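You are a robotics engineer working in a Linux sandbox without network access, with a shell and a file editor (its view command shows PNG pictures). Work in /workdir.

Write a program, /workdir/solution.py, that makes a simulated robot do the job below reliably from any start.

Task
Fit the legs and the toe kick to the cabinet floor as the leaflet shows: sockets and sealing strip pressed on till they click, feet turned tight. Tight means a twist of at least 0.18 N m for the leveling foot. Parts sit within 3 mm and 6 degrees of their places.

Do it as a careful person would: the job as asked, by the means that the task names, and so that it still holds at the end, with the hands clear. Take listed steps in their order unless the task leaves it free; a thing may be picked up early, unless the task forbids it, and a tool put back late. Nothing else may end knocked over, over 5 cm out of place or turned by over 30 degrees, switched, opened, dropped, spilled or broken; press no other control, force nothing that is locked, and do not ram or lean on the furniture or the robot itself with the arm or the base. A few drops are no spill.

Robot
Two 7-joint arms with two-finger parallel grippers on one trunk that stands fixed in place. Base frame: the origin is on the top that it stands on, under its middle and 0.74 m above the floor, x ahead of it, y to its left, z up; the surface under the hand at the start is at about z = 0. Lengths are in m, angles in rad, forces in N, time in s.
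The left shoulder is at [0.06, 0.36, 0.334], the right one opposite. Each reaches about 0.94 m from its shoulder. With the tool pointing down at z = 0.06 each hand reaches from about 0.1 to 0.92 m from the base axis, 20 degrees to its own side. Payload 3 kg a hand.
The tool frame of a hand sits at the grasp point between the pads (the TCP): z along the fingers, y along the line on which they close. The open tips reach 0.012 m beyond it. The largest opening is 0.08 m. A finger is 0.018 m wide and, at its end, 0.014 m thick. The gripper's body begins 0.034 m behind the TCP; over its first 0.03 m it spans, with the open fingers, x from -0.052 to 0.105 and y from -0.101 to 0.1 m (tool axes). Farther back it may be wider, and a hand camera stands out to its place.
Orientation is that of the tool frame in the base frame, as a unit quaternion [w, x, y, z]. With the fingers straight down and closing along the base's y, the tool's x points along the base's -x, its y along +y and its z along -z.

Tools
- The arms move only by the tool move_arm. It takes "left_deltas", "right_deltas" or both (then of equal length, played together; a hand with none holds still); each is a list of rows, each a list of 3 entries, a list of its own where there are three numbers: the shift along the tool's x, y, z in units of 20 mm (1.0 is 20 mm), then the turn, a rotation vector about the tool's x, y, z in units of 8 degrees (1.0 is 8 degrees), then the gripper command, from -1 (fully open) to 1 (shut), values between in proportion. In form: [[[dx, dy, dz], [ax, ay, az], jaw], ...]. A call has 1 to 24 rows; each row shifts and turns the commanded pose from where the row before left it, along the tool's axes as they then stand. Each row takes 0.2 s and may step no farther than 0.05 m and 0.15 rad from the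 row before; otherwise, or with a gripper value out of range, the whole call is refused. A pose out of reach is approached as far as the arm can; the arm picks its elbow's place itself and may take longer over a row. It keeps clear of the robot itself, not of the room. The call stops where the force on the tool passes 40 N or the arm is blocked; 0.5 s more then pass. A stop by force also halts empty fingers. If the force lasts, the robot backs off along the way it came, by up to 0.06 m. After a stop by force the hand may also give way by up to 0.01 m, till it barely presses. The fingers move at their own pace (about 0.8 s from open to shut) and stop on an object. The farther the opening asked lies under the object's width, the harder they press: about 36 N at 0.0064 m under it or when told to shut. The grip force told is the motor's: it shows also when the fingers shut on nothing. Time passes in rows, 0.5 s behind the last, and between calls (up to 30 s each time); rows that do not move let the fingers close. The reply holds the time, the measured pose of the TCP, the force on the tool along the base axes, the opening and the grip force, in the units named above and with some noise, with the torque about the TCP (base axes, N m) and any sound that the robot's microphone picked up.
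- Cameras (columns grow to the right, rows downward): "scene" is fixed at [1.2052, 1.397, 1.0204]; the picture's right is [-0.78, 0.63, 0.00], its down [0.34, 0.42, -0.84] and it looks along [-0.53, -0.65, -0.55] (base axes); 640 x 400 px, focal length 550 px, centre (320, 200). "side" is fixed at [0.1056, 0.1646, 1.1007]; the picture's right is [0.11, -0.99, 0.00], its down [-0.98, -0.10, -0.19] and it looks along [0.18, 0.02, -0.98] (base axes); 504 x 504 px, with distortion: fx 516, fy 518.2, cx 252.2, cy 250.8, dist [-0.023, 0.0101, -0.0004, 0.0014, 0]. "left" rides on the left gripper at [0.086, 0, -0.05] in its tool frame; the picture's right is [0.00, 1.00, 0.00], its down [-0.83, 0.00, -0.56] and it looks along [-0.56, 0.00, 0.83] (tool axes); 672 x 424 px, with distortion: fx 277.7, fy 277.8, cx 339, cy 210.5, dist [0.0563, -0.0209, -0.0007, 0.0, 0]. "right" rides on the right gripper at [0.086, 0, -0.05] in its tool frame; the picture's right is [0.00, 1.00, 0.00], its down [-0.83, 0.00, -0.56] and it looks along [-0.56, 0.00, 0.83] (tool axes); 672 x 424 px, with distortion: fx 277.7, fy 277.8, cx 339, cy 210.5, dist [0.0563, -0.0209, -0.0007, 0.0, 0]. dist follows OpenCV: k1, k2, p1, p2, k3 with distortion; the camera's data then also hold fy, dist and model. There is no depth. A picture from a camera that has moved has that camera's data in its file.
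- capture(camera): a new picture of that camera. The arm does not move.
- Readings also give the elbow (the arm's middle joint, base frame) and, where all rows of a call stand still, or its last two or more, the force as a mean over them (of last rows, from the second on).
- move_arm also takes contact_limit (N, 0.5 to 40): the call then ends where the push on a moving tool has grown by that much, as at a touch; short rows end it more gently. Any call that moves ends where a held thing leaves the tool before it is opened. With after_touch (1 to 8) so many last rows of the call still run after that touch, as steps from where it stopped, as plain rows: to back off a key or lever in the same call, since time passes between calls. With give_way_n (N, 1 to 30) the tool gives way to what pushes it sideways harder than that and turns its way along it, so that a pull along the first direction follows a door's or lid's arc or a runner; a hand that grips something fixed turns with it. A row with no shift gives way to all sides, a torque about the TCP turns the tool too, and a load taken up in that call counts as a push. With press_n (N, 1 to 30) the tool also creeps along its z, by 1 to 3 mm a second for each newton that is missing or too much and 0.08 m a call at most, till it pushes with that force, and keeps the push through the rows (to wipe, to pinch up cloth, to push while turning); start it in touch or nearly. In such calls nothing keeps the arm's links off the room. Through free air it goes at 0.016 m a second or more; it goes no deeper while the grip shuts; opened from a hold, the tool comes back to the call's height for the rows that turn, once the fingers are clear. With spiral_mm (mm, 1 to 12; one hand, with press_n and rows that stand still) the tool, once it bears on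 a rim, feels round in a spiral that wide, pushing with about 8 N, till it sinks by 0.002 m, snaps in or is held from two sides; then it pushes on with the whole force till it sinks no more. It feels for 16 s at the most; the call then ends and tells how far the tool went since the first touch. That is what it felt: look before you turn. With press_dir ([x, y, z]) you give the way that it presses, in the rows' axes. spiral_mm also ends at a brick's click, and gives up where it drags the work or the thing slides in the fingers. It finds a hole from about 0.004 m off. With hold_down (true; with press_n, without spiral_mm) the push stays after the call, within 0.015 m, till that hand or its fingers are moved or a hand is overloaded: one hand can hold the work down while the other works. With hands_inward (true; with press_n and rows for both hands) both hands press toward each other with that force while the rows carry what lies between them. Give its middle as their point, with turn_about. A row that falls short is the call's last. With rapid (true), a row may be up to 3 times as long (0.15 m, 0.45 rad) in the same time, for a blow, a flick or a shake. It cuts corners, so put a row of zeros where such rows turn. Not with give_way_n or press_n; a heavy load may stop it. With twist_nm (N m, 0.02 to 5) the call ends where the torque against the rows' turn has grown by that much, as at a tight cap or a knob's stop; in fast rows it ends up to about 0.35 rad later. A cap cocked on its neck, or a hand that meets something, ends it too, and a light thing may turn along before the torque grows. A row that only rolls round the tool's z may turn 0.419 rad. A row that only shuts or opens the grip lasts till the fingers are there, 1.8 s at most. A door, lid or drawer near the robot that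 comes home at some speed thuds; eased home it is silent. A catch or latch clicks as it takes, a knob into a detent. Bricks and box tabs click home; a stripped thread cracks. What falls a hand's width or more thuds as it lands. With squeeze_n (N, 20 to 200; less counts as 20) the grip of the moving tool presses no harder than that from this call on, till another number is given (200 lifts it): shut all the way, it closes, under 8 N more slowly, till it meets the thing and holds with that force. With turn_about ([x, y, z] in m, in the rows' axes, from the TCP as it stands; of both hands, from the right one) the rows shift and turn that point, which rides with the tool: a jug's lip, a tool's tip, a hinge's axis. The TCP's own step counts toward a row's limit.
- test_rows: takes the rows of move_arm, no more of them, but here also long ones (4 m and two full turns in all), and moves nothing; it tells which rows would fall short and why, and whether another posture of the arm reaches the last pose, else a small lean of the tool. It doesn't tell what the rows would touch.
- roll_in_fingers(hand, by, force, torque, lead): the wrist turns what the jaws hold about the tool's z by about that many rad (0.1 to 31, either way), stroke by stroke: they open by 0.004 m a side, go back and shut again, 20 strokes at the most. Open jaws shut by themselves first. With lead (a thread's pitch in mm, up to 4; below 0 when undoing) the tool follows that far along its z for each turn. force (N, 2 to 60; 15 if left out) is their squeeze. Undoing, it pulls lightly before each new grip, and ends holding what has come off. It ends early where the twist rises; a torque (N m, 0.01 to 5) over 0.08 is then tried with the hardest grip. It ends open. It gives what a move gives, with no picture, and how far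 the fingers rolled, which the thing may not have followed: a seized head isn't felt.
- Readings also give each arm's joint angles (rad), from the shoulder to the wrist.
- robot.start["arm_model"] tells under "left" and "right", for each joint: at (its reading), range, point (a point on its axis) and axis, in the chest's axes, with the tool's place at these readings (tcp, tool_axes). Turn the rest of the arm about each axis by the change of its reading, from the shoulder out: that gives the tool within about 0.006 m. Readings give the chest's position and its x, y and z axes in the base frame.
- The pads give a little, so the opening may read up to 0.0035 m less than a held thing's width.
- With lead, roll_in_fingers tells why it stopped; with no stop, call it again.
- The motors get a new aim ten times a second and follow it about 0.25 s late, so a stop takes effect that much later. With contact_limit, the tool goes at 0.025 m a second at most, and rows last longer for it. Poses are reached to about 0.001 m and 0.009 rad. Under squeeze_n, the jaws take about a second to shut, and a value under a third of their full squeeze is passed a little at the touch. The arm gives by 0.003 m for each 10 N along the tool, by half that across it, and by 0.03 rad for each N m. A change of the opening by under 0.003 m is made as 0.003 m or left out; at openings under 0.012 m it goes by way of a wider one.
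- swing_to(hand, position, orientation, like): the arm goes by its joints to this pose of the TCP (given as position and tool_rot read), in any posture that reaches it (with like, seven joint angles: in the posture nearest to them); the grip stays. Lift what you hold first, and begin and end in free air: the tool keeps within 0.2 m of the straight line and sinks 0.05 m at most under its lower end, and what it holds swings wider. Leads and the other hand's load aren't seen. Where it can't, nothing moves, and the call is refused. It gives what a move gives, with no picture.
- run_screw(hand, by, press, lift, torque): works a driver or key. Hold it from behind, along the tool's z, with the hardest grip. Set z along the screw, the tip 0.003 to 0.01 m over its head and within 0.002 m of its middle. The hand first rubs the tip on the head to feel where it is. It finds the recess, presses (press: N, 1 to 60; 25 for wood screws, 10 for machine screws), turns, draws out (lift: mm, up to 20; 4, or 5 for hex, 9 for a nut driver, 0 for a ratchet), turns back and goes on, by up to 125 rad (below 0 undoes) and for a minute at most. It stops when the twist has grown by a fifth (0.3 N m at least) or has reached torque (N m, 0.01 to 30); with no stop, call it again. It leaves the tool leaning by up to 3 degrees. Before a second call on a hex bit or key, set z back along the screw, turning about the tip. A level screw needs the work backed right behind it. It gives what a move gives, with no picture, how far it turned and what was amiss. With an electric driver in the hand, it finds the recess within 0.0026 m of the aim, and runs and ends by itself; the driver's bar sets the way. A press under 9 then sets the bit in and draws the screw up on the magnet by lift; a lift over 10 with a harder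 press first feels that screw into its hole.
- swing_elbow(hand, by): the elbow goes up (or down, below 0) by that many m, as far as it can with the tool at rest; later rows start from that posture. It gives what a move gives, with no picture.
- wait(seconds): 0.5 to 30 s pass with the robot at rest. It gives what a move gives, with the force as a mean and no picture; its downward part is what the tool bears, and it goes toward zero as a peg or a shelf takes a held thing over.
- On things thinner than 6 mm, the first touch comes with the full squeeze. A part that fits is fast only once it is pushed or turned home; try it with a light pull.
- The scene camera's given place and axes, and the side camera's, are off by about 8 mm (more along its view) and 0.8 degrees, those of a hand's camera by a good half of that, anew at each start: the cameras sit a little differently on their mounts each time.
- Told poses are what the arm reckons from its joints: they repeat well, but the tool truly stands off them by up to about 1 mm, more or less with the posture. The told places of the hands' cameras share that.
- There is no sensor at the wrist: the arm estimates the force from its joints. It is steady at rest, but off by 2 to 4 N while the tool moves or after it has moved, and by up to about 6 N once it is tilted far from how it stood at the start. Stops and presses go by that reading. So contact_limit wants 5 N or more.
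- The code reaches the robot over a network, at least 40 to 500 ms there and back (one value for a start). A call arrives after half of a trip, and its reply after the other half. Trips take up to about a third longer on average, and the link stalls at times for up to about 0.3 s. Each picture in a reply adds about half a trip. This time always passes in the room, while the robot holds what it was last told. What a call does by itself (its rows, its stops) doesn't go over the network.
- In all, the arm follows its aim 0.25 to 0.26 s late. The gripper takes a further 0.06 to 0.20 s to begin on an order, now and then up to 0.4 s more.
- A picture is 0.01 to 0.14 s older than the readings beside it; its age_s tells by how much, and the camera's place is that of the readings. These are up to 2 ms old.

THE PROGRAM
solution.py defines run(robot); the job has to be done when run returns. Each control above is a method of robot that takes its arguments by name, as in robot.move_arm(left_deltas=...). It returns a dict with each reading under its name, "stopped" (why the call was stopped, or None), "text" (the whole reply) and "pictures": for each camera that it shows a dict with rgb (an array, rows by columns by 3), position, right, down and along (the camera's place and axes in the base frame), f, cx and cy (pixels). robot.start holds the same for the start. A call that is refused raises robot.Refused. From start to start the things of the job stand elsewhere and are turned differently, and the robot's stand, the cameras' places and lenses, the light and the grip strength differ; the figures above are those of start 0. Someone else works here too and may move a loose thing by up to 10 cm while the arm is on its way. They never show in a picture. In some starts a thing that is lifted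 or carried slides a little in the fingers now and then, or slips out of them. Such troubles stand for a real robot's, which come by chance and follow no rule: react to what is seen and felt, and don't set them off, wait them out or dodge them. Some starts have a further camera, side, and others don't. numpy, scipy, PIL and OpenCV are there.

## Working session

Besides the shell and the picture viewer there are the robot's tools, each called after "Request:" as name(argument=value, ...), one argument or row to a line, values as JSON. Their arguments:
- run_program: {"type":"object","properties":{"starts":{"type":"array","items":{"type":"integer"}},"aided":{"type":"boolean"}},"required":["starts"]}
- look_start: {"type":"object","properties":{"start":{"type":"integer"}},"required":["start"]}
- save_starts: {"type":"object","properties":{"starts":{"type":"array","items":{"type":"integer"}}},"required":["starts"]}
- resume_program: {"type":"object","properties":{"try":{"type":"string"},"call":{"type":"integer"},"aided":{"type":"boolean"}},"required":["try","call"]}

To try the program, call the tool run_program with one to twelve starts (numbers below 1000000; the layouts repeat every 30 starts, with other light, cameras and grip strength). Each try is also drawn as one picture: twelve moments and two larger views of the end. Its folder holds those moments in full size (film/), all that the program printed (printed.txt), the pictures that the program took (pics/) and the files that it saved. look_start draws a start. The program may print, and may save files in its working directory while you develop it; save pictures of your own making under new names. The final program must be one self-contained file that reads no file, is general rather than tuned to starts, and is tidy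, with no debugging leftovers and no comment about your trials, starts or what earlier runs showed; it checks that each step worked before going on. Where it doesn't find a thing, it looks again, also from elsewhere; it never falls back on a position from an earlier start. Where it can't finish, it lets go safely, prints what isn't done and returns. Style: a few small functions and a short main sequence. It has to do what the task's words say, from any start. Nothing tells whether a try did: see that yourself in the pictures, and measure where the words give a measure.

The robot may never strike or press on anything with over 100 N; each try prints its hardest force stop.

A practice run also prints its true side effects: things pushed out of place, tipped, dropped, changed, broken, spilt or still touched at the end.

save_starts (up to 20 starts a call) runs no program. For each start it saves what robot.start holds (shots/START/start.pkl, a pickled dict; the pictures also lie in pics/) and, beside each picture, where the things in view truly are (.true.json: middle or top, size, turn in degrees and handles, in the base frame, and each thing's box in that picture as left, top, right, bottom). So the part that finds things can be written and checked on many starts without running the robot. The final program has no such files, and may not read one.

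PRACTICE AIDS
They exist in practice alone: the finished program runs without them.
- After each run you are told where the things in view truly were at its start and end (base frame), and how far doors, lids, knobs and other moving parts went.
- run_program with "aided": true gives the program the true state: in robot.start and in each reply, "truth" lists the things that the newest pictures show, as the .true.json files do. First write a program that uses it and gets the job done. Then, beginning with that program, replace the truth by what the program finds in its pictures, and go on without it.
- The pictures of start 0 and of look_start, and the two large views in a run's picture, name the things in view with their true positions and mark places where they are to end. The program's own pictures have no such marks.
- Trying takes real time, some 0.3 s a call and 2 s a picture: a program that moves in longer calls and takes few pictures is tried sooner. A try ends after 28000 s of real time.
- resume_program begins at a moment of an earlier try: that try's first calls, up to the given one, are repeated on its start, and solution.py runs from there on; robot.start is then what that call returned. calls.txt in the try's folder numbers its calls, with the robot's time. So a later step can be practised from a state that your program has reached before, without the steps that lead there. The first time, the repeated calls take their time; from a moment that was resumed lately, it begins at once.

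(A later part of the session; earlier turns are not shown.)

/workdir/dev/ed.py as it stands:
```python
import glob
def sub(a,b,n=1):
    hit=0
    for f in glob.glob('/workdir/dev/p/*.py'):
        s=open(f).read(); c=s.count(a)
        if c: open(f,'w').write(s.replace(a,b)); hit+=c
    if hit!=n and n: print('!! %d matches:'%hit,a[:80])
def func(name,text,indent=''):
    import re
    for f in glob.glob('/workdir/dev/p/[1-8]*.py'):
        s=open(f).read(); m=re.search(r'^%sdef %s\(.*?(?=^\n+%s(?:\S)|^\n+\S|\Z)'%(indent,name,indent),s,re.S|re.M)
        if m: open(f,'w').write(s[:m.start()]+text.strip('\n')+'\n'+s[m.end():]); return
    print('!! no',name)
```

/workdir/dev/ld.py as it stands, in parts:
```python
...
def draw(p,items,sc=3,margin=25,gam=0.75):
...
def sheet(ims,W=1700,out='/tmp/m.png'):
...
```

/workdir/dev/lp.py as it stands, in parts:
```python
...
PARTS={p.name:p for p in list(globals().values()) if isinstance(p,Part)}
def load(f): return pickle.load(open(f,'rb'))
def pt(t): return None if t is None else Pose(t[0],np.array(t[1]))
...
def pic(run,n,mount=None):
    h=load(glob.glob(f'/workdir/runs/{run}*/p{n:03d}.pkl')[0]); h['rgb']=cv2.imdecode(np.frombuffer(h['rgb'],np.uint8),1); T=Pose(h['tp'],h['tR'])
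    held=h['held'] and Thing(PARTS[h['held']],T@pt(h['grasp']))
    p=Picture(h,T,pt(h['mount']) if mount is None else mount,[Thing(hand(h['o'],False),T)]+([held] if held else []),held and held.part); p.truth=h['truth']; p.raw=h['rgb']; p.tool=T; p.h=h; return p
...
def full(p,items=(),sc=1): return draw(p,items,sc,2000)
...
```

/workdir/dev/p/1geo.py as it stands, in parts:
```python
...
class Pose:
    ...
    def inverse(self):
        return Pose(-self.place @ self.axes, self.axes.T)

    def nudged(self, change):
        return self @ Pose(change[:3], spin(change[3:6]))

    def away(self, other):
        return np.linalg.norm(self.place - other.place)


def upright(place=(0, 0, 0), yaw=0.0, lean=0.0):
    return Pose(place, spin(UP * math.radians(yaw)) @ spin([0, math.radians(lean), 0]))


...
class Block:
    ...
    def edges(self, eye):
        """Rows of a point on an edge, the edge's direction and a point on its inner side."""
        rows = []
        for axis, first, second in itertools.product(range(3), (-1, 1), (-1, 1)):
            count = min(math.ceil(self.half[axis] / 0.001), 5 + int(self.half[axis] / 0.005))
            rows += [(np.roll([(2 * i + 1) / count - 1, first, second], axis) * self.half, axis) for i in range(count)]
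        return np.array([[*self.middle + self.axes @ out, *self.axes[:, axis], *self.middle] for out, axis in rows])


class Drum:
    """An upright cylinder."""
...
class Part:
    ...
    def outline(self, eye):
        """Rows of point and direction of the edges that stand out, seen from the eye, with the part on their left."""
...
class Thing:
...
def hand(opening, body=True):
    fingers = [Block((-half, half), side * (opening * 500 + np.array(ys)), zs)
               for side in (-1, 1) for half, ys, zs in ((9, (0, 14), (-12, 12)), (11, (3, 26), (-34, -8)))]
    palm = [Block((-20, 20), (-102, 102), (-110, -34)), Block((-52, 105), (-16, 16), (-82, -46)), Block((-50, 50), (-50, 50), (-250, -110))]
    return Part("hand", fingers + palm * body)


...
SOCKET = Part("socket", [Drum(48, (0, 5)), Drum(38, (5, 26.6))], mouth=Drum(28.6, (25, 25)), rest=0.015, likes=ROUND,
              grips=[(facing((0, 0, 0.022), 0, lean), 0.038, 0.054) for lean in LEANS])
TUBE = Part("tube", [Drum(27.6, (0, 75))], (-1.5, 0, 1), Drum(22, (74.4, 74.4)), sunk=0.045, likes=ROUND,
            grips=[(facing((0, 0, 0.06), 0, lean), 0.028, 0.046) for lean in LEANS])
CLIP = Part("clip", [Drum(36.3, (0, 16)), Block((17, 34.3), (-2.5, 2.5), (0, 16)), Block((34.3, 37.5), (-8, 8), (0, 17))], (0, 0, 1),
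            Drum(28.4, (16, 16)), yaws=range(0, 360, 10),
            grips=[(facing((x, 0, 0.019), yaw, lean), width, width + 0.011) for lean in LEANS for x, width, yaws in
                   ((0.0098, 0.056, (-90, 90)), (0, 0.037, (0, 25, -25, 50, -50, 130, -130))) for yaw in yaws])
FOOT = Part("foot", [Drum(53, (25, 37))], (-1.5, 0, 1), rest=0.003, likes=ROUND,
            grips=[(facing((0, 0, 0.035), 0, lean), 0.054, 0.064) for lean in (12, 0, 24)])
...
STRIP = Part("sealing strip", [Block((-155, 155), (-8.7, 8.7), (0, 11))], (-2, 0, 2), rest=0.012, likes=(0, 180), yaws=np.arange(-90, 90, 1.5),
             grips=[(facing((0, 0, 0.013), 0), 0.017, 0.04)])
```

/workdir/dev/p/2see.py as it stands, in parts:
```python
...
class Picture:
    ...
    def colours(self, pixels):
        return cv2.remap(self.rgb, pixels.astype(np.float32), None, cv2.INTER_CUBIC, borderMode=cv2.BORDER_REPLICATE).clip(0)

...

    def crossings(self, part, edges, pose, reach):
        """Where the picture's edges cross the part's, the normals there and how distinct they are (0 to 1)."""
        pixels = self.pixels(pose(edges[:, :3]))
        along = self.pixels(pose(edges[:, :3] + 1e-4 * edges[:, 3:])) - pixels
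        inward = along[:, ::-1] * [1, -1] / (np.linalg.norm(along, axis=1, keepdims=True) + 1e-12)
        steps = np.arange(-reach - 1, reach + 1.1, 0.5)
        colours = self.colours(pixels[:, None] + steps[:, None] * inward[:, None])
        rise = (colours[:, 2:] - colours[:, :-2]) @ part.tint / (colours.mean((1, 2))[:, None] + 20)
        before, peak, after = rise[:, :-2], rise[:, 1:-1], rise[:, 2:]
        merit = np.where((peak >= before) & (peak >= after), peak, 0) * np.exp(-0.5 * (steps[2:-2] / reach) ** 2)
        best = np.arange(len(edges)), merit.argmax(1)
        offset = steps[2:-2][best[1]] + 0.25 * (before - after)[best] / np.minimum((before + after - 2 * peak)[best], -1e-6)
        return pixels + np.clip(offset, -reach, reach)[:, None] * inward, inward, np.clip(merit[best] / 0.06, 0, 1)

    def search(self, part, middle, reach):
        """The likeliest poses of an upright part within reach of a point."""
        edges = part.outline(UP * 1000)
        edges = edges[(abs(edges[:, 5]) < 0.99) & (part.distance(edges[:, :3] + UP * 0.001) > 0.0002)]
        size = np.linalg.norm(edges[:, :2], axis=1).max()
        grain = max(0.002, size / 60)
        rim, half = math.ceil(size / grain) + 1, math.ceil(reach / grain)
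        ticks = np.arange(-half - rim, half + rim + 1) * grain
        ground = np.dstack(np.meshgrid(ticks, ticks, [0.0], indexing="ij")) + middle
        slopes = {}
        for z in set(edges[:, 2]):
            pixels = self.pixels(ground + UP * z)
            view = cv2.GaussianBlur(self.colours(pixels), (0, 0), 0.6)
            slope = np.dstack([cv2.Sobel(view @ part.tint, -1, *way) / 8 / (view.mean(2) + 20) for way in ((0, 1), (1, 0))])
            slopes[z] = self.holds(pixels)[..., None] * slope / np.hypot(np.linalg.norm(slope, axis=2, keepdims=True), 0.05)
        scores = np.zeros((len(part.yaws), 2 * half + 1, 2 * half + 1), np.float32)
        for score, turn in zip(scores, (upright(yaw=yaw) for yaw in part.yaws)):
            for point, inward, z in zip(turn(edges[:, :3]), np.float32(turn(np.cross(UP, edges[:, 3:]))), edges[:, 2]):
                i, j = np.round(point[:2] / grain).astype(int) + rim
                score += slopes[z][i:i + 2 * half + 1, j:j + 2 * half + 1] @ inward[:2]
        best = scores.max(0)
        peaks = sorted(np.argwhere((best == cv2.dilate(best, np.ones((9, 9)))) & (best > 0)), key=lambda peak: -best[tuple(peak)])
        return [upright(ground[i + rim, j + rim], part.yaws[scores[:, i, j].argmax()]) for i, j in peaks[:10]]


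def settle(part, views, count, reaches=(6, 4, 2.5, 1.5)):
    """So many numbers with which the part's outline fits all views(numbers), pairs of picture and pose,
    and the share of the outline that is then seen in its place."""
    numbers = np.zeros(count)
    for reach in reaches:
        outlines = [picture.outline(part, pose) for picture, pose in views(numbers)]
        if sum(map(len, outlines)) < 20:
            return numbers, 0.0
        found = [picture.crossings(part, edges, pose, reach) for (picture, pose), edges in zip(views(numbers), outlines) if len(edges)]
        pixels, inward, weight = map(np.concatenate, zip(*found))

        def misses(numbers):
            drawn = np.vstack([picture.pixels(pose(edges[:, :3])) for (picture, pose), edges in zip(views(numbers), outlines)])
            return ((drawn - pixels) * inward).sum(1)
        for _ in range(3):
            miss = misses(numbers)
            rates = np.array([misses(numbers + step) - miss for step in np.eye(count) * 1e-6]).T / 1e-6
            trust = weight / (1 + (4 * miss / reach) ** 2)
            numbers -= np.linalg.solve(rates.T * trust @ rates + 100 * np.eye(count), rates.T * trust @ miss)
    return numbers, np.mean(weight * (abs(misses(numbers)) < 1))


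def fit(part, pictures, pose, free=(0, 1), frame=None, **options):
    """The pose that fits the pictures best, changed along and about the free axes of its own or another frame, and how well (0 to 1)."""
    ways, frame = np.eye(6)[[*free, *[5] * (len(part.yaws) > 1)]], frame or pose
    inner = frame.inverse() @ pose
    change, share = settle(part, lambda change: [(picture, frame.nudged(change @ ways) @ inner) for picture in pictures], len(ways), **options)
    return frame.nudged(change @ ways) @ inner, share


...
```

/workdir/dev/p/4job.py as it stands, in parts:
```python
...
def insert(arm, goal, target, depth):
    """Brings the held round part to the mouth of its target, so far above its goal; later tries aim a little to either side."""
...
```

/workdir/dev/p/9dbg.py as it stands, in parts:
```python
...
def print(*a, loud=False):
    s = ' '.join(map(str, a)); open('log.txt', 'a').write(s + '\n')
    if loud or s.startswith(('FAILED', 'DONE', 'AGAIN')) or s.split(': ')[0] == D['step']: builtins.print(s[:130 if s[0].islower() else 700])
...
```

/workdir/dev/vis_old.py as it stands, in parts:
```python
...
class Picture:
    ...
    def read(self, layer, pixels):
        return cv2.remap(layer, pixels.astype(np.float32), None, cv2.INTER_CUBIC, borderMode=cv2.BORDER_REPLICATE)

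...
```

```bash
cd /workdir/runs; grep -h -B5 -A1 "^fit_tube:" 063_start5/log.txt | cut -c1-200; echo; grep -h -B3 -A4 "^set_foot:" 063_start7/log.txt | cut -c1-200; echo; grep -h "#" 063*/log.txt | grep -v "heard: snap'\]" | cut -c1-150 | sed 's/#[0-9]*//' | sort | uniq -c; grep -c REFUSED 063*/log.txt | tr '\n' ' '; python3 - <<'E'
import glob,re,collections,numpy as np
R=collections.defaultdict(list)
for f in glob.glob('/workdir/runs/063*/log.txt'):
    for l in open(f):
        m=re.match(r'\s+p(\d+) (\S+) ([a-z ]+) (\d\.\d\d) d',l)
        if m: R[m[2],m[3]].append((float(m[4]),f.split('/')[-2][9:],m[1]))
for k,v in sorted(R.items()): v.sort(); print(k,len(v),'median',v[len(v)//2][0],v[:4])
E
```

```text
    grip 27.3 31.8
   p31 <genexpr> tube 0.77 d [0.  0.4 0.1] [-0.  0. -0.] -> [458.3  99.6  80.3] 7.5 t0.2 TRUE [0.459, 0.099, 0.117] y-45.0 t0 z[0.08, 0.155]
   p31 <genexpr> tube 0.80 d [0.1 0.5 0.2] [ 0.  -0.2  0. ] -> [458.4  99.6  80.4] 7.5 t0.3 TRUE [0.459, 0.099, 0.117] y-45.0 t0 z[0.08, 0.155]
   p31 offer socket 0.94 d [0.4 0.2 0. ] [ 0.  0. -0.] -> [423.8  95.5  18. ] 7.5 t0.0 TRUE [0.423, 0.095, 0.026] y-135.0 t0 z[0.006, 0.045]
    sink 19.8 off [ 0.3 -0.6 19.8] f [-2.3  2.6  6.4]
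fit_tube: the tube did not go down
   p32 <genexpr> tube 0.78 d [ 0.1  0.  -0. ] [-0. -0. -0.] -> [458.4  99.5  79.9] 7.5 t0.2 TRUE [0.459, 0.099, 0.117] y-45.0 t0 z[0.08, 0.155]
   p32 <genexpr> tube 0.78 d [0.1 0.  0.1] [ 0.  -0.2  0. ] -> [458.4  99.5  80. ] 7.5 t0.3 TRUE [0.459, 0.099, 0.117] y-45.0 t0 z[0.08, 0.155]
   p32 offer socket 0.95 d [0.4 0.2 0. ] [ 0.  0. -0.] -> [423.8  95.5  18. ] 7.5 t0.0 TRUE [0.423, 0.095, 0.026] y-135.0 t0 z[0.006, 0.045]
    sink 19.3 off [-0.1 -0.6 19.3] f [-1.4  2.5  8.6]
fit_tube: the tube did not go down
   p33 <genexpr> tube 0.76 d [ 0.1 -0.  -0. ] [ 0. -0. -0.] -> [458.  100.   79.8] 7.5 t0.3 TRUE [0.458, 0.099, 0.117] y-45.0 t0 z[0.08, 0.155]

   p43 <genexpr> foot 0.77 d [ 0.   0.3 -0.2] [ 0. -0.  0.] -> [458.3  94.9 132.9] -0.1 t0.1 TRUE [0.458, 0.095, 0.151] y-45.0 t0 z[0.133, 0.17]
   p43 <genexpr> foot 0.66 d [-1.1  0.2  0.5] [0.  0.9 0. ] -> [457.1  94.7 133.6] -0.1 t0.8 TRUE [0.458, 0.095, 0.151] y-45.0 t0 z[0.133, 0.17]
   p43 offer tube 0.39 d [ 0.1 -0.6  0. ] [0. 0. 0.] -> [422.9  93.9  23. ] -0.2 t0.0 TRUE [0.424, 0.095, 0.061] y-37.0 t1 z[0.023, 0.099]
set_foot: the tube is not to be seen
   p44 <genexpr> foot 0.77 d [ 0.  0. -0.] [ 0. -0.  0.] -> [457.2  94.4 133.4] -0.1 t0.1 TRUE [0.458, 0.094, 0.152] y-45.0 t0 z[0.133, 0.171]
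   p44 <genexpr> foot 0.76 d [ 0.5 -0.  -0.3] [-0.  -0.5 -0. ] -> [457.7  94.4 133.2] -0.1 t0.5 TRUE [0.458, 0.094, 0.152] y-45.0 t0 z[0.133, 0.171]
   p44 offer tube 0.52 d [-0.6 -0.7  0. ] [0. 0. 0.] -> [422.2  93.8  23. ] -0.2 t0.0 TRUE [0.424, 0.095, 0.061] y-37.0 t1 z[0.023, 0.099]
    sink -0.1 off [ 0.3  0.2 -0.1] f [-0.5  0.6  8.9]
--
STEP 18 set_foot call 487 real 1748 cpu 178
   pick [331.7 -60.6  38. ] 45.0 t12.0 w 0.054 ease 1.02 to 135 ease 1.03
   p47 pick_up foot 0.44 d [0.  0.4 0. ] [0. 0. 0.] -> [331.7 -60.2   3. ] -0.0 t0.0 TRUE [0.332, -0.06, 0.022] y0.0 t0 z[0.003, 0.04]
set_foot: the foot is no longer where it was
    toe kick [ 379.9 -149.8    0. ] -0.2 t0.0 TRUE [0.38, -0.146, 0.046] y-180.0 t0 z[0.0, 0.092]
    sealing strip [ 379.6 -215.    12. ] -0.2 t0.0 
    {'foot': 2, 'toe kick': 1, 'sealing strip': 1}
   pick [332.2 -59.7  38. ] 45.0 t12.0 w 0.054 ease 1.02 to 135 ease 1.03

      1      move_arm ['heard: thud', 'stopped in row 6 (right hand): the held thing left the tool; the commanded pose is now the measured one']
      2      move_arm ['stopped in row 4 (right hand): the held thing left the tool; the commanded pose is now the measured one']
063_start1/log.txt:0 063_start10/log.txt:0 063_start11/log.txt:0 063_start12/log.txt:0 063_start13/log.txt:0 063_start14/log.txt:0 063_start2/log.txt:0 063_start5/log.txt:0 063_start6/log.txt:0 063_start7/log.txt:0 063_start8/log.txt:0 063_start9/log.txt:0 ('<genexpr>', 'clip') 58 median 0.62 [(0.24, '11', '39'), (0.3, '11', '40'), (0.31, '11', '39'), (0.32, '11', '40')]
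('<genexpr>', 'foot') 90 median 0.69 [(0.51, '1', '49'), (0.51, '12', '47'), (0.52, '13', '49'), (0.52, '9', '45')]
('<genexpr>', 'grille') 20 median 0.73 [(0.61, '5', '57'), (0.65, '5', '57'), (0.67, '13', '55'), (0.69, '6', '55')]
('<genexpr>', 'sealing strip') 28 median 0.79 [(0.0, '12', '59'), (0.0, '12', '59'), (0.0, '12', '60'), (0.0, '12', '60')]
('<genexpr>', 'socket') 96 median 0.88 [(0.61, '9', '23'), (0.68, '2', '23'), (0.69, '12', '23'), (0.69, '5', '23')]
('<genexpr>', 'toe kick') 20 median 0.88 [(0.73, '9', '51'), (0.76, '7', '56'), (0.79, '1', '51'), (0.83, '11', '57')]
('<genexpr>', 'tube') 100 median 0.78 [(0.52, '8', '39'), (0.62, '12', '35'), (0.64, '13', '33'), (0.65, '14', '35')]
('find_floor', 'leaflet') 24 median 0.95 [(0.81, '14', '7'), (0.84, '6', '17'), (0.84, '6', '7'), (0.87, '11', '17')]
('locate', 'sealing strip') 17 median 0.89 [(0.84, '8', '73'), (0.85, '11', '67'), (0.87, '10', '61'), (0.88, '10', '63')]
('locate', 'toe kick') 20 median 0.9 [(0.52, '8', '69'), (0.53, '10', '57'), (0.53, '12', '57'), (0.54, '1', '57')]
('offer', 'hole') 48 median 1.0 [(0.92, '10', '29'), (0.97, '13', '27'), (0.97, '14', '27'), (0.97, '6', '25')]
('offer', 'socket') 50 median 0.95 [(0.82, '8', '45'), (0.84, '11', '37'), (0.87, '8', '43'), (0.88, '8', '39')]
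('offer', 'toe kick') 10 median 0.94 [(0.85, '9', '55'), (0.9, '1', '55'), (0.9, '7', '60'), (0.93, '5', '57')]
('offer', 'tube') 74 median 0.76 [(0.39, '7', '43'), (0.52, '7', '44'), (0.56, '8', '49'), (0.62, '5', '43')]
('pick_up', 'clip') 23 median 0.86 [(0.75, '2', '40'), (0.79, '13', '38'), (0.82, '10', '38'), (0.82, '2', '38')]
('pick_up', 'foot') 45 median 0.65 [(0.44, '7', '47'), (0.53, '7', '51'), (0.56, '7', '42'), (0.57, '7', '45')]
('pick_up', 'grille') 10 median 0.77 [(0.64, '11', '60'), (0.67, '13', '54'), (0.7, '8', '66'), (0.72, '6', '54')]
('pick_up', 'sealing strip') 10 median 1.0 [(0.9, '8', '70'), (0.94, '11', '64'), (0.98, '13', '58'), (0.98, '5', '60')]
('pick_up', 'socket') 48 median 0.96 [(0.87, '11', '28'), (0.88, '12', '24'), (0.89, '10', '22'), (0.9, '12', '22')]
('pick_up', 'toe kick') 13 median 0.96 [(0.83, '11', '52'), (0.83, '11', '56'), (0.84, '7', '55'), (0.95, '6', '50')]
('pick_up', 'tube') 48 median 0.88 [(0.72, '8', '44'), (0.76, '14', '34'), (0.76, '2', '34'), (0.8, '8', '42')]
```

```bash
cd /workdir/dev; cat > /tmp/a.py <<'E'
exec(open('lp.py').read())
ims=[]
p=pic('063_start12',59); pose=p.tool@pt(p.h['grasp']); print(len(p.outline(STRIP,pose))); ims.append(full(p,[(STRIP,pose)],1))
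for s,n in ((5,61),(8,71),(10,59)):
    try: q=pic(f'063_start{s}',n); print(q.h['held'],len(q.outline(STRIP,q.tool@pt(q.h['grasp']))))
    except Exception as e: print(e)
p=pic('063_start7',43); T=upright((0.4235,0.095,0.023)); ims.append(draw(p,[(TUBE,T)],4,30))
p=pic('063_start7',47); T=upright((0.332,-0.06,0.003)); ims.append(draw(p,[(FOOT,T)],3,25))
p=pic('063_start14',39); pose=p.tool@pt(p.h['grasp']); ims.append(full(p,[(CLIP,pose)],1))
p=pic('063_start5',31); pose=p.tool@pt(p.h['grasp']); ims.append(draw(p,[(TUBE,pose),(SOCKET,upright((0.4238,0.0955,0.018)))],2,15))
sheet(ims,1500)
E
python3 /tmp/a.py; grep -h "floor" ../runs/063*/log.txt | grep -v find_ | awk '{print $2,$3,$4,$5,$6}' | paste - - 
```

```text
18
sealing strip 25
sealing strip 27
sealing strip 21
[343.1 194.9 18. ] -0.0	[342.7 195.6 18. ] 0.1
[342.8 194.8 18. ] 0.1	[342.7 195.1 18. ] -0.1
[342.6 194.9 18. ] 0.0	[342.7 195. 18. ] -0.1
[343.2 194.7 18. ] -0.1	[342.8 194.8 18. ] -0.1
[342.4 194.8 18. ] 0.0	[343.1 194.6 18. ] -0.2
[342.9 194.4 18. ] -0.2	[341.9 194.9 18. ] -0.1
[342.6 195.6 18. ] 0.1	[343.3 194.9 18. ] -0.1
[343. 195.5 18. ] -0.0	[343.3 195.1 18. ] -0.0
[342.5 195.4 18. ] -0.0	[342.8 194.9 18. ] 0.1
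[343.1 194.7 18. ] -0.2	[343.1 194.7 18. ] -0.0
[343.7 194.5 18. ] -0.1	[342.3 195.4 18. ] 0.0
[342.5 194.6 18. ] -0.1	[342.6 195.2 18. ] 0.0
```

View /tmp/m.png

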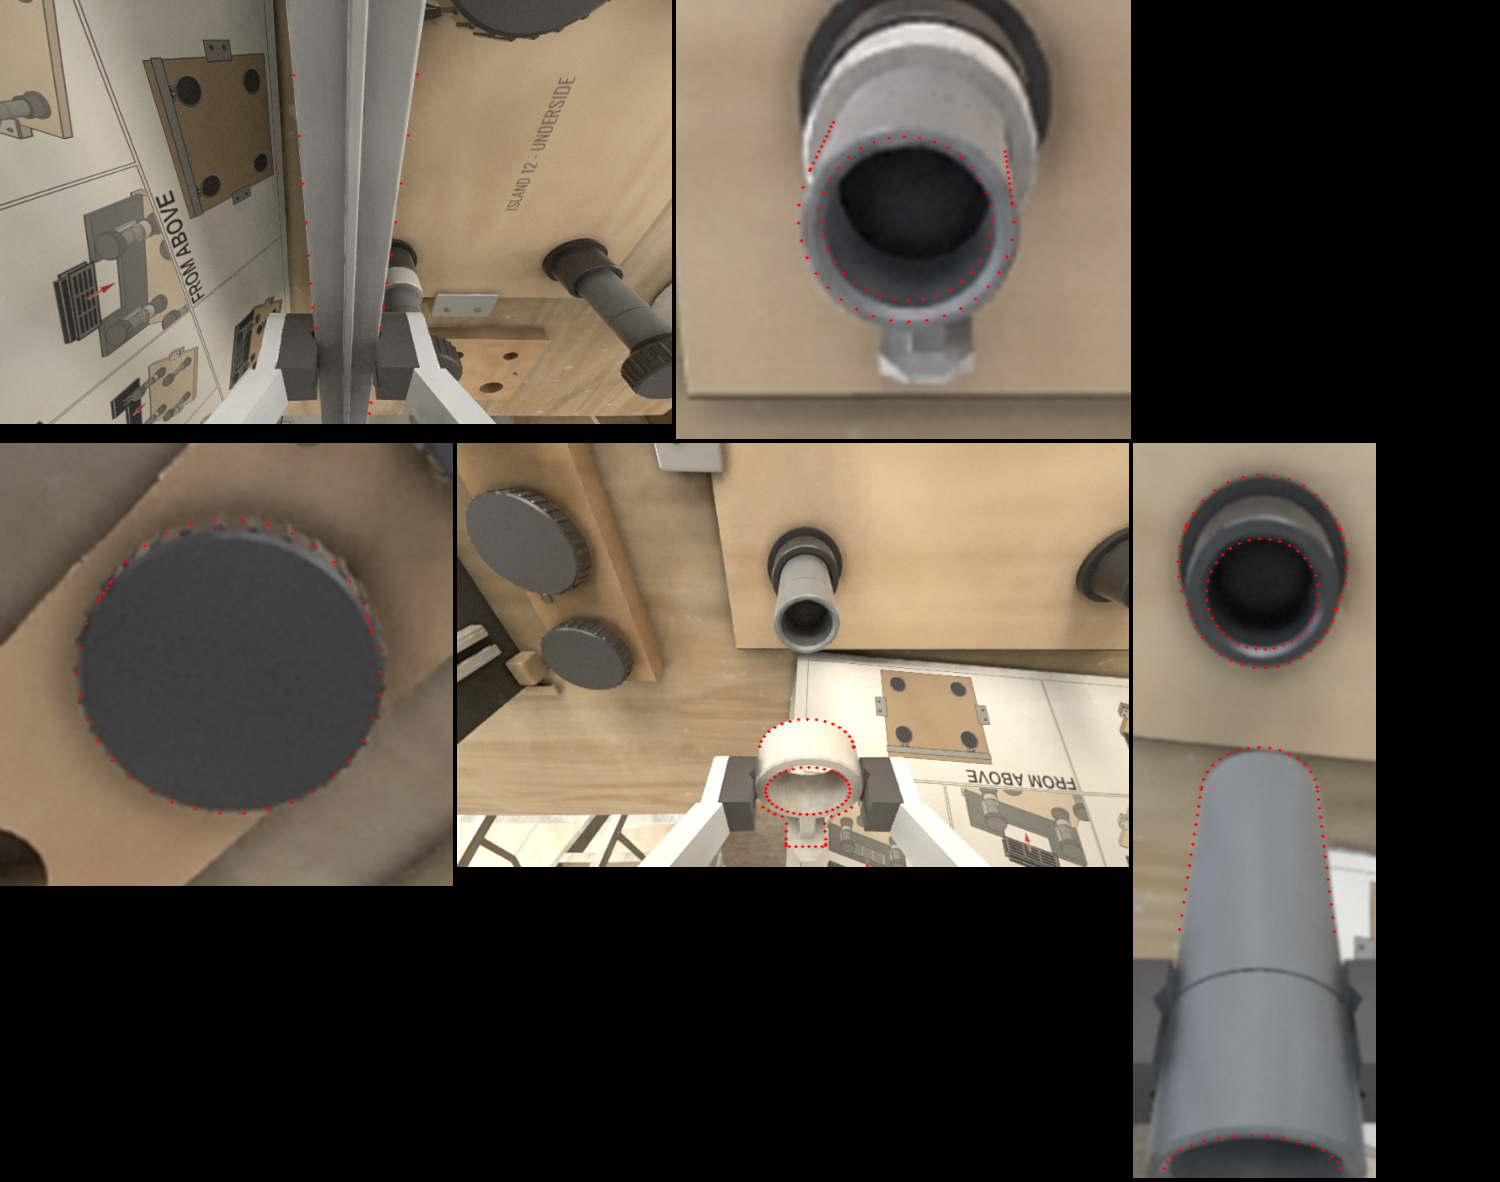

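```bash
cd /workdir/dev; cat > /tmp/held.py <<'E'
exec(open('/workdir/dev/lp.py').read())
import re,os
def helds(part,pat='06[3-9]*',first=True):
    for f in sorted(glob.glob(f'/workdir/runs/{pat}/log.txt')):
        run=f.split('/')[-2]; L=open(f).read().split('\n')
        for i,l in enumerate(L):
            if f'pick_up {part}' in l and 'grip' in L[i+1] and part in L[i+2] and '<genexpr>' in L[i+2]:
                n=int(re.search(r'p(\d+)',L[i+2]).group(1)); yield run+'/',n
def pic2(run,n): return pic(run.rstrip('/')+'/../'+run.rstrip('/'),n) if False else pic_(run,n)
def pic_(run,n):
    h=load(f'/workdir/runs/{run}p{n:03d}.pkl'); h['rgb']=cv2.imdecode(np.frombuffer(h['rgb'],np.uint8),1); T=Pose(h['tp'],h['tR'])
    held=h['held'] and Thing(PARTS[h['held']],T@pt(h['grasp']))
    p=Picture(h,T,pt(h['mount']),[Thing(hand(h['o'],False),T)]+([held] if held else []),held and held.part); p.truth=h['truth']; p.raw=h['rgb']; p.h=h; return p
E
cat > /tmp/a.py <<'E'
exec(open('/tmp/held.py').read())
import inspect
H=[(r,n,pic_(r,n)) for r,n in helds('clip')]+[('057_start2/',44,pic_('057_start2/',44))]
src=open('/workdir/dev/p/2see.py').read(); a=src.index('    def crossings'); b=src.index('    def search')
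def variant(rep):
    g=dict(globals()); exec('class X:\n'+src[a:b].replace("        before, peak, after =",rep+"        before, peak, after ="),g); Picture.crossings=g['X'].crossings
for name,rep in (('signed',''),('abs','        rise = abs(rise)\n'),('half','        rise = np.maximum(rise,-0.5*rise)\n'),('norm','        rise = np.linalg.norm(colours[:, 2:] - colours[:, :-2],axis=2)/1.5 / (colours.mean((1, 2))[:, None] + 20)\n')):
  variant(rep)
  for reaches in ((3,2,2),(12,8,5,3,2,2)):
    R=[]
    for run,n,p in H:
        pose=p.tool@pt(p.h['grasp']); pads=upright(p.tool.place,p.tool.yaw)
        q,s=fit(CLIP,[p],pose,(0,1,2),pads,reaches=reaches); d=pads.inverse()(q.place)-pads.inverse()(pose.place)
        R.append([d[0]*1000,d[2]*1000,s,abs(p.tool.yaw)<40])
    R=np.array(R); w=R[:,3]>0
    print(name,reaches[0],'white:',R[w,:3].round(1).tolist(),'rest mean',R[~w,:3].mean(0),'sd',R[~w,:2].std(0),'max',abs(R[~w,:2]).max(0))
E
python3 /tmp/a.py
```

```text
signed 3 white: [[0.6, 0.1, 0.3], [-0.6, 0.1, 0.3], [-0.4, 0.5, 0.4], [-0.1, 0.9, 0.3]] rest mean [-0.26  0.36  0.71] sd [0.46 0.53] max [1.38 1.85]
signed 12 white: [[-3.5, 4.4, 0.3], [-3.9, 2.9, 0.3], [-0.3, 0.4, 0.4], [-0.1, 0.9, 0.4]] rest mean [-0.31  0.43  0.71] sd [0.42 0.56] max [1.26 1.67]
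abs 3 white: [[0.7, -0.0, 0.7], [-0.7, -0.1, 0.7], [-0.3, 0.3, 0.6], [-0.1, 0.8, 0.6]] rest mean [-0.25  0.4   0.79] sd [0.47 0.57] max [1.44 2.01]
abs 12 white: [[-4.2, 3.2, 0.4], [-0.7, -0.0, 0.7], [-0.4, 0.3, 0.6], [-0.1, 0.8, 0.6]] rest mean [-0.29  0.45  0.8 ] sd [0.46 0.62] max [1.44 2.01]
half 3 white: [[0.9, -0.2, 0.6], [-0.6, -0.1, 0.6], [-0.3, 0.3, 0.5], [-0.0, 0.7, 0.5]] rest mean [-0.24  0.37  0.76] sd [0.47 0.55] max [1.44 2.  ]
half 12 white: [[-5.4, 4.7, 0.3], [-3.7, 3.2, 0.4], [-0.4, 0.3, 0.5], [-0.0, 0.8, 0.5]] rest mean [-0.29  0.44  0.77] sd [0.44 0.59] max [1.34 1.81]
norm 3 white: [[0.5, 0.1, 0.7], [-0.5, -0.2, 0.8], [-0.4, 0.3, 0.7], [-0.1, 0.8, 0.7]] rest mean [-0.16  0.24  0.84] sd [0.5  0.49] max [1.32 1.73]
norm 12 white: [[0.3, 0.3, 0.7], [-3.7, 3.2, 0.5], [-0.3, 0.3, 0.7], [-0.0, 0.7, 0.6]] rest mean [-0.17  0.25  0.85] sd [0.49 0.5 ] max [1.3 1.7]
```

```bash
cd /workdir/dev; cat > /tmp/e.py <<'E'
import sys; sys.path.insert(0,'/workdir/dev')
from ed import *
sub('5 + int(self.half[axis] / 0.005))','5 + int(self.half[axis] / 0.003))')
sub('if sum(map(len, outlines)) < 20:','if sum(map(len, outlines)) < 12:')
E
python3 /tmp/e.py; cat > /tmp/a.py <<'E'
exec(open('/tmp/held.py').read())
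src=open('/workdir/dev/p/2see.py').read(); a=src.index('    def crossings'); b=src.index('    def search')
def variant(rep):
    g=dict(globals()); exec('class X:\n'+src[a:b].replace("        before, peak, after =",rep+"        before, peak, after ="),g); Picture.crossings=g['X'].crossings
def refit(part,p,pose,pads):
    shifts=(1,2) if part is STRIP else (0,1,2)
    F=[fit(part,[p],pose,free,pads,reaches=r) for free,r in ((shifts,(3,2,2)),(shifts,(12,8,5,3,2,2)),((*shifts,4),(12,8,5,3,2,2)))]
    k=int(np.argmax([f[1]-m for f,m in zip(F,(0,0.03,0.12))])); return F[k][0],F[k][1],k
for pn in sys.argv[1:]:
  pn=pn.replace('_',' '); part=PARTS[pn]; H=[(r,n,pic_(r,n)) for r,n in list(helds(pn))]; H=H[::max(1,len(H)//8)]
  for name,rep in (('signed',''),('norm','        rise = np.linalg.norm(colours[:, 2:] - colours[:, :-2],axis=2)/1.5 / (colours.mean((1, 2))[:, None] + 20)\n')):
    variant(rep); out=[]
    for ch in ((0,0,0,0,0,0),(0.004,0,0,0,0,0),(0,0,-0.004,0,0,0),(0,0,0,0,0.09,0)):
      R=[]
      if part is STRIP and ch[0]: continue
      for run,n,p in H:
        pose=p.tool@pt(p.h['grasp']); pads=upright(p.tool.place,p.tool.yaw); start=pads.nudged(np.array(ch))@pads.inverse()@pose
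        q,s,k=refit(part,p,start,pads); d=pads.inverse()(q.place)-pads.inverse()(pose.place); R.append([d[0]*1000,d[2]*1000,s,k])
      R=np.array(R); out.append('x%+.1f±%.1f z%+.1f±%.1f s%.2f/%.2f k%s'%(R[:,0].mean(),R[:,0].std(),R[:,1].mean(),R[:,1].std(),R[:,2].mean(),R[:,2].min(),np.bincount(R[:,3].astype(int),minlength=3)))
    print(pn,name,' | '.join(out),flush=True)
E
(python3 /tmp/a.py clip socket tube > /tmp/o1 &  python3 /tmp/a.py foot toe_kick grille sealing_strip > /tmp/o2; wait); cat /tmp/o1 /tmp/o2
```

```text
clip signed x-0.6±1.5 z+0.8±1.1 s0.65/0.29 k[10  2  0] | x-1.1±1.9 z+1.3±1.7 s0.65/0.33 k[ 0 12  0] | x-0.0±0.8 z-0.7±2.1 s0.54/0.11 k[3 9 0] | x-0.8±1.6 z+0.5±1.1 s0.63/0.26 k[3 1 8]
clip norm x-0.1±0.5 z+0.4±0.5 s0.83/0.75 k[12  0  0] | x-0.6±2.4 z+1.3±1.9 s0.70/0.34 k[ 1 10  1] | x+0.6±1.6 z-1.1±2.0 s0.65/0.37 k[ 2 10  0] | x-0.8±1.2 z+0.8±0.8 s0.79/0.51 k[2 1 9]
socket signed x+0.0±0.5 z+0.3±0.5 s0.81/0.68 k[7 1 0] | x-0.0±0.6 z+0.4±0.3 s0.78/0.48 k[0 8 0] | x+1.0±1.6 z-1.6±2.2 s0.70/0.36 k[0 6 2] | x-0.2±0.7 z+0.4±0.5 s0.85/0.72 k[0 0 8]
socket norm x+0.0±0.5 z+0.3±0.5 s0.87/0.75 k[7 1 0] | x+0.6±1.8 z+0.0±0.8 s0.83/0.62 k[1 7 0] | x+0.6±1.0 z-1.3±2.3 s0.77/0.46 k[0 5 3] | x-0.2±0.7 z+0.5±0.5 s0.87/0.77 k[0 0 8]
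tube signed x+1.3±0.7 z-1.0±0.5 s0.77/0.72 k[6 2 0] | x+1.2±0.8 z-0.4±1.3 s0.72/0.44 k[1 7 0] | x+1.7±0.9 z-1.8±1.2 s0.72/0.53 k[0 7 1] | x+1.3±0.6 z-0.6±0.6 s0.80/0.72 k[0 0 8]
tube norm x+0.9±0.8 z-0.7±0.5 s0.76/0.67 k[6 2 0] | x+0.4±1.0 z+1.0±1.9 s0.75/0.60 k[2 5 1] | x+1.7±0.9 z-2.0±1.5 s0.68/0.41 k[0 7 1] | x+0.9±0.7 z+0.0±1.2 s0.79/0.64 k[0 0 8]
foot signed x-0.8±0.4 z+0.0±0.3 s0.73/0.67 k[7 2 0] | x+0.4±3.0 z-0.7±2.1 s0.67/0.42 k[0 9 0] | x-0.5±0.9 z-0.4±1.1 s0.69/0.48 k[0 9 0] | x-2.1±1.9 z+0.8±1.1 s0.69/0.59 k[0 1 8]
foot norm x-0.8±0.4 z+0.1±0.3 s0.85/0.74 k[6 3 0] | x-0.9±1.5 z+0.3±1.2 s0.79/0.61 k[0 8 1] | x-1.3±0.9 z-0.1±0.9 s0.80/0.63 k[0 7 2] | x-2.4±1.9 z+1.0±1.3 s0.75/0.60 k[1 1 7]
toe kick signed x+0.1±0.4 z-1.5±0.8 s0.84/0.72 k[10  0  0] | x+2.2±2.1 z-0.7±3.1 s0.71/0.42 k[3 5 2] | x+0.1±0.4 z-1.8±0.7 s0.85/0.76 k[9 0 1] | x-3.1±2.9 z-5.2±3.9 s0.69/0.35 k[1 2 7]
toe kick norm x+0.2±0.5 z-0.9±1.0 s0.88/0.84 k[9 0 1] | x+2.2±2.1 z-0.3±3.0 s0.73/0.52 k[3 6 1] | x+0.2±0.5 z-1.4±1.5 s0.89/0.84 k[5 3 2] | x-2.4±2.1 z-4.6±3.7 s0.71/0.47 k[0 2 8]
grille signed x+0.0±0.8 z-1.2±0.8 s0.74/0.67 k[4 6 0] | x+1.6±1.5 z-1.3±0.7 s0.65/0.49 k[3 7 0] | x-0.0±0.8 z-1.2±0.8 s0.74/0.67 k[2 8 0] | x-0.2±0.8 z-1.5±1.2 s0.72/0.54 k[0 1 9]
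grille norm x+0.2±0.6 z-1.3±0.7 s0.80/0.68 k[8 2 0] | x+3.4±1.5 z-3.5±4.1 s0.68/0.57 k[5 4 1] | x+0.5±1.2 z-4.0±2.5 s0.80/0.70 k[5 5 0] | x-0.8±1.2 z-3.4±1.9 s0.67/0.43 k[1 4 5]
sealing strip signed x-0.0±0.0 z-1.3±0.4 s0.83/0.73 k[10  0  0] | x-0.0±0.0 z-1.2±0.4 s0.83/0.73 k[9 1 0] | x-0.1±0.2 z-1.1±0.8 s0.81/0.54 k[ 0  0 10]
sealing strip norm x-0.0±0.0 z-0.9±0.3 s0.93/0.82 k[10  0  0] | x-0.0±0.0 z-1.2±0.5 s0.94/0.88 k[5 5 0] | x-0.2±0.3 z-0.9±1.1 s0.92/0.65 k[0 1 9]
```

```bash
cd /workdir/dev; cat > /tmp/a.py <<'E'
exec(open('/tmp/held.py').read())
NAME={'socket':'leg socket','tube':'leg tube','clip':'toe kick clip','foot':'leveling foot','toe kick':'toe kick','grille':'vent grille'}
CEN={'socket':(0,0,0.0075),'tube':(0,0,0.0375),'clip':(0.0097,0,0.0115),'foot':(0,0,0.0187),'toe kick':(0,0.0037,0.046),'grille':(0,0,0.0255)}
for pn in NAME:
    R=[];G=collections=dict()
    for r,n in helds(pn,'063*'):
        p=pic_(r,n); pose=p.tool@pt(p.h['grasp']); pads=upright(p.tool.place,p.tool.yaw)
        T=[t for t in p.truth if t['name']==NAME[pn]]
        if not T: continue
        t=min(T,key=lambda t:np.linalg.norm(np.array(t['centre'])-pose(CEN[pn])))
        q,s=fit(PARTS[pn],[p],pose,(0,1,2),pads,reaches=(5,3,2,2))
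        lean=round(np.degrees(np.arccos(min(1,-p.tool.axes[2,2])))/3)*3
        f=lambda v:(v@pads.axes)*1000
        G.setdefault(lean,[]).append([*f(pose(CEN[pn])-t['centre']),*f(q(CEN[pn])-t['centre']),t['tilt']])
        if np.linalg.norm(G[lean][-1][:3])>2.5: print('  slid?',r,n,np.array(G[lean][-1]))
    for lean,R in G.items():
        R=np.array(R); print(pn,'lean',lean,len(R),'nominal-true',R[:,:3].mean(0),R[:,:3].std(0),'fit-true',R[:,3:6].mean(0),R[:,3:6].std(0),'tilt max',R[:,6].max())
E
python3 /tmp/a.py
```

```text
socket lean 0 24 nominal-true [0.34 0.01 0.3 ] [0.69 0.46 0.62] fit-true [-0.27  0.3   0.59] [0.53 0.51 0.57] tilt max 1.0
socket lean 30 24 nominal-true [ 0.2   0.1  -0.15] [0.88 0.4  0.41] fit-true [0.12 0.38 0.1 ] [0.63 0.46 0.43] tilt max 1.0
tube lean 0 24 nominal-true [-0.33  0.07  0.18] [0.88 0.36 0.44] fit-true [ 0.94  0.27 -0.52] [0.49 0.46 0.66] tilt max 1.0
tube lean 15 12 nominal-true [-0.39  0.19  0.14] [0.49 0.48 0.38] fit-true [ 0.44  0.49 -0.56] [0.72 0.56 0.55] tilt max 0.0
tube lean 30 12 nominal-true [-0.13  0.16 -0.17] [0.62 0.45 0.25] fit-true [-0.32  0.42 -0.43] [0.69 0.43 0.41] tilt max 0.0
clip lean 0 14 nominal-true [-0.15  0.07  0.1 ] [0.6  0.32 0.39] fit-true [-0.23  0.5   0.23] [0.67 0.4  0.3 ] tilt max 0.0
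clip lean 15 7 nominal-true [-0.14 -0.06  0.27] [0.43 0.49 0.57] fit-true [-0.39  0.04  0.89] [0.46 0.42 0.62] tilt max 0.0
clip lean 30 2 nominal-true [ 0.3   0.24 -0.69] [0.19 0.03 0.49] fit-true [-0.52  0.38  0.73] [0.21 0.11 0.01] tilt max 0.0
  slid? 063_start10/ 49 [-1.45 -0.71  3.8  -2.98 -1.37  3.84  0.  ]
  slid? 063_start13/ 45 [-0.01  0.54  2.6  -0.02  0.29  2.91  1.  ]
foot lean 12 44 nominal-true [-0.01  0.06  0.23] [0.68 0.43 0.82] fit-true [-0.6   0.09  0.22] [0.63 0.51 0.77] tilt max 1.0
toe kick lean 0 10 nominal-true [ 0.08 -0.46  0.11] [0.61 0.64 0.36] fit-true [ 0.21 -0.63 -1.48] [0.45 0.72 0.67] tilt max 1.0
  slid? 063_start13/ 55 [0.9  0.54 3.1  0.77 1.09 0.13 0.  ]
grille lean 0 10 nominal-true [0.32 0.21 0.83] [0.77 0.46 0.86] fit-true [ 0.25  0.54 -0.4 ] [0.57 0.49 0.44] tilt max 0.0
```

```bash
cd /workdir/dev; cat > /tmp/e.py <<'E'
import sys; sys.path.insert(0,'/workdir/dev')
from ed import *
sub('Drum(27.6, (0, 75))','Drum(27.35, (0, 75))')
sub('Drum(53, (25, 37))','Drum(53.3, (25, 37))')
E
python3 /tmp/e.py; cat > /tmp/a.py <<'E'
exec(open('/tmp/held.py').read())
src=open('/workdir/dev/p/2see.py').read(); a=src.index('    def crossings'); b=src.index('    def search')
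def variant(rep):
    g=dict(globals()); exec('class X:\n'+src[a:b].replace("        before, peak, after =",rep+"        before, peak, after ="),g); Picture.crossings=g['X'].crossings
def refit(part,p,pose,pads):
    shifts=(1,2) if part is STRIP else (0,1,2)
    F=[fit(part,[p],pose+pads.axes@(x/1000,0,z/1000),shifts,pads,reaches=(5,3,2,2)) for x,z in ((0,0),(0,-3),(0,-6),(0,3),(-3,0),(3,0))]
    level=max(F,key=lambda f:f[1]-15*f[0].away(pose))
    tilted=max((fit(part,[p],s,(*shifts,4),pads,reaches=(12,8,5,3,2,2)) for s in (pose,level[0])),key=lambda f:f[1])
    return (*tilted,1) if tilted[1]>level[1]+0.1 else (*level,0)
N='np.linalg.norm(colours[:, 2:] - colours[:, :-2],axis=2)/1.5 / (colours.mean((1, 2))[:, None] + 20)'
for pn in sys.argv[1:]:
  pn=pn.replace('_',' '); part=PARTS[pn]; H=list(helds(pn)); H=[(r,n,pic_(r,n)) for r,n in H[::max(1,len(H)//7)|1]]
  for name,rep in (('signed',''),('norm',f'        rise = {N}\n'),('mix',f'        rise = np.maximum(rise,0.6*{N})\n')):
    variant(rep); out=[]
    for ch in ((0,0,0,0,0,0),(0.004,0,0,0,0,0),(0,0,0.0045,0,0,0),(0,0,0,0,0.09,0)):
      R=[]
      if part is STRIP and ch[0]: continue
      for run,n,p in H:
        pose=p.tool@pt(p.h['grasp']); pads=upright(p.tool.place,p.tool.yaw); start=pads.nudged(np.array(ch))@pads.inverse()@pose
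        q,s,k=refit(part,p,start,pads); d=pads.inverse()(q.place)-pads.inverse()(pose.place); R.append([d[0]*1000,d[2]*1000,s,k])
      R=np.array(R); out.append('x%+.1f±%.1f z%+.1f±%.1f s%.2f k%d'%(R[:,0].mean(),R[:,0].std(),R[:,1].mean(),R[:,1].std(),R[:,2].min(),R[:,3].sum()))
    print(pn,len(H),name,' | '.join(out),flush=True)
E
(python3 /tmp/a.py clip socket tube > /tmp/o1 &  python3 /tmp/a.py foot toe_kick grille sealing_strip > /tmp/o2; wait); cat /tmp/o1 /tmp/o2
```

```text
clip 8 signed x-0.1±0.3 z+0.4±0.4 s0.57 k0 | x+0.0±0.4 z+0.3±0.4 s0.58 k0 | x-0.1±0.4 z+0.5±0.5 s0.57 k0 | x-0.2±0.2 z+0.2±0.4 s0.51 k6
clip 8 norm x+0.1±0.4 z+0.1±0.2 s0.71 k0 | x+0.1±0.4 z+0.1±0.2 s0.71 k0 | x+0.1±0.4 z+0.1±0.2 s0.71 k0 | x-0.1±0.3 z+0.2±0.3 s0.76 k8
clip 8 mix x+0.2±0.4 z+0.1±0.2 s0.64 k0 | x+0.2±0.4 z+0.1±0.2 s0.66 k0 | x+0.1±0.4 z+0.1±0.2 s0.67 k0 | x-0.0±0.3 z+0.2±0.3 s0.72 k8
socket 7 signed x-0.1±0.5 z+0.2±0.4 s0.71 k0 | x-0.1±0.4 z+0.2±0.4 s0.73 k0 | x-0.3±0.7 z+0.3±0.5 s0.73 k1 | x-0.4±0.7 z+0.3±0.4 s0.76 k7
socket 7 norm x-0.1±0.5 z+0.2±0.4 s0.72 k0 | x-0.1±0.4 z+0.2±0.4 s0.74 k0 | x-0.3±0.7 z+0.3±0.5 s0.77 k1 | x-0.4±0.7 z+0.3±0.4 s0.78 k7
socket 7 mix x-0.1±0.5 z+0.2±0.4 s0.71 k0 | x-0.1±0.4 z+0.2±0.4 s0.72 k0 | x-0.3±0.7 z+0.3±0.5 s0.77 k1 | x-0.4±0.7 z+0.3±0.4 s0.77 k7
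tube 7 signed x+0.1±0.8 z+0.3±1.0 s0.72 k1 | x+0.5±1.0 z-0.2±0.7 s0.65 k1 | x+0.1±0.8 z+0.2±1.1 s0.69 k0 | x+0.3±0.7 z+0.8±1.6 s0.65 k6
tube 7 norm x-0.4±0.9 z+1.1±1.6 s0.77 k1 | x-0.4±0.8 z+0.8±1.3 s0.70 k0 | x-0.6±1.0 z+1.6±1.8 s0.73 k0 | x+0.0±0.9 z+0.9±1.1 s0.74 k6
tube 7 mix x+0.1±0.8 z+0.5±1.2 s0.75 k2 | x-0.0±0.7 z+0.5±1.1 s0.76 k1 | x-0.3±1.0 z+0.7±1.3 s0.77 k2 | x+0.2±0.6 z+0.8±0.9 s0.68 k6
foot 7 signed x-0.3±0.4 z-0.8±1.3 s0.63 k0 | x+0.5±3.3 z-0.1±0.6 s0.44 k1 | x+0.3±1.8 z+0.3±1.4 s0.65 k0 | x-0.8±4.0 z-0.3±3.0 s0.56 k5
foot 7 norm x-0.3±0.5 z-0.7±1.3 s0.77 k0 | x+0.1±1.9 z+0.4±1.3 s0.81 k1 | x+0.3±1.8 z+0.3±1.4 s0.81 k0 | x-1.2±1.6 z-0.1±1.9 s0.71 k7
foot 7 mix x-0.3±0.5 z-0.7±1.3 s0.81 k0 | x-0.5±1.0 z-0.6±1.5 s0.75 k2 | x-0.4±0.4 z+1.0±3.0 s0.73 k0 | x-1.3±2.2 z-0.3±1.9 s0.68 k6
toe kick 10 signed x+0.1±0.4 z-1.8±0.8 s0.75 k1 | x+0.8±1.9 z-1.7±0.7 s0.49 k2 | x+0.1±0.3 z-0.9±1.8 s0.75 k0 | x-3.0±2.8 z-4.6±2.8 s0.38 k7
toe kick 10 norm x-0.2±0.9 z-1.2±0.6 s0.82 k1 | x+0.3±0.4 z-1.0±1.0 s0.78 k3 | x+0.2±0.4 z-0.8±0.9 s0.80 k1 | x-2.5±2.6 z-3.4±3.5 s0.43 k7
toe kick 10 mix x+0.1±0.3 z-0.8±0.7 s0.81 k0 | x-0.0±0.5 z-1.1±0.5 s0.84 k4 | x+0.0±0.5 z-0.9±0.7 s0.83 k1 | x-2.3±2.5 z-3.5±2.5 s0.44 k8
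grille 10 signed x+0.1±0.6 z-1.3±0.6 s0.67 k0 | x+0.3±0.7 z-1.3±0.7 s0.68 k0 | x-0.1±0.5 z-1.2±0.6 s0.66 k0 | x-0.0±0.8 z-1.4±0.8 s0.64 k10
grille 10 norm x+0.2±0.6 z-1.3±0.8 s0.78 k0 | x+1.3±1.7 z-1.4±0.7 s0.64 k0 | x+0.2±0.7 z-1.3±0.8 s0.73 k0 | x-0.8±1.3 z-2.9±1.6 s0.46 k6
grille 10 mix x+0.2±0.6 z-1.2±0.8 s0.77 k0 | x+0.6±1.0 z-1.4±0.7 s0.70 k1 | x+0.2±0.7 z-1.3±0.7 s0.76 k0 | x+0.1±0.7 z-1.3±0.8 s0.80 k10
sealing strip 10 signed x+0.3±1.6 z-1.2±0.4 s0.73 k0 | x-0.3±1.6 z-1.2±0.4 s0.73 k0 | x+0.1±0.3 z-1.3±0.5 s0.71 k10
sealing strip 10 norm x+0.6±1.2 z-1.1±0.5 s0.88 k1 | x-0.3±0.9 z-1.1±0.4 s0.88 k2 | x-0.1±0.4 z-1.0±0.9 s0.61 k9
sealing strip 10 mix x-0.0±0.0 z-1.1±0.4 s0.97 k0 | x-0.3±0.9 z-1.1±0.4 s0.97 k0 | x-0.6±1.4 z-0.7±1.0 s0.62 k9
```

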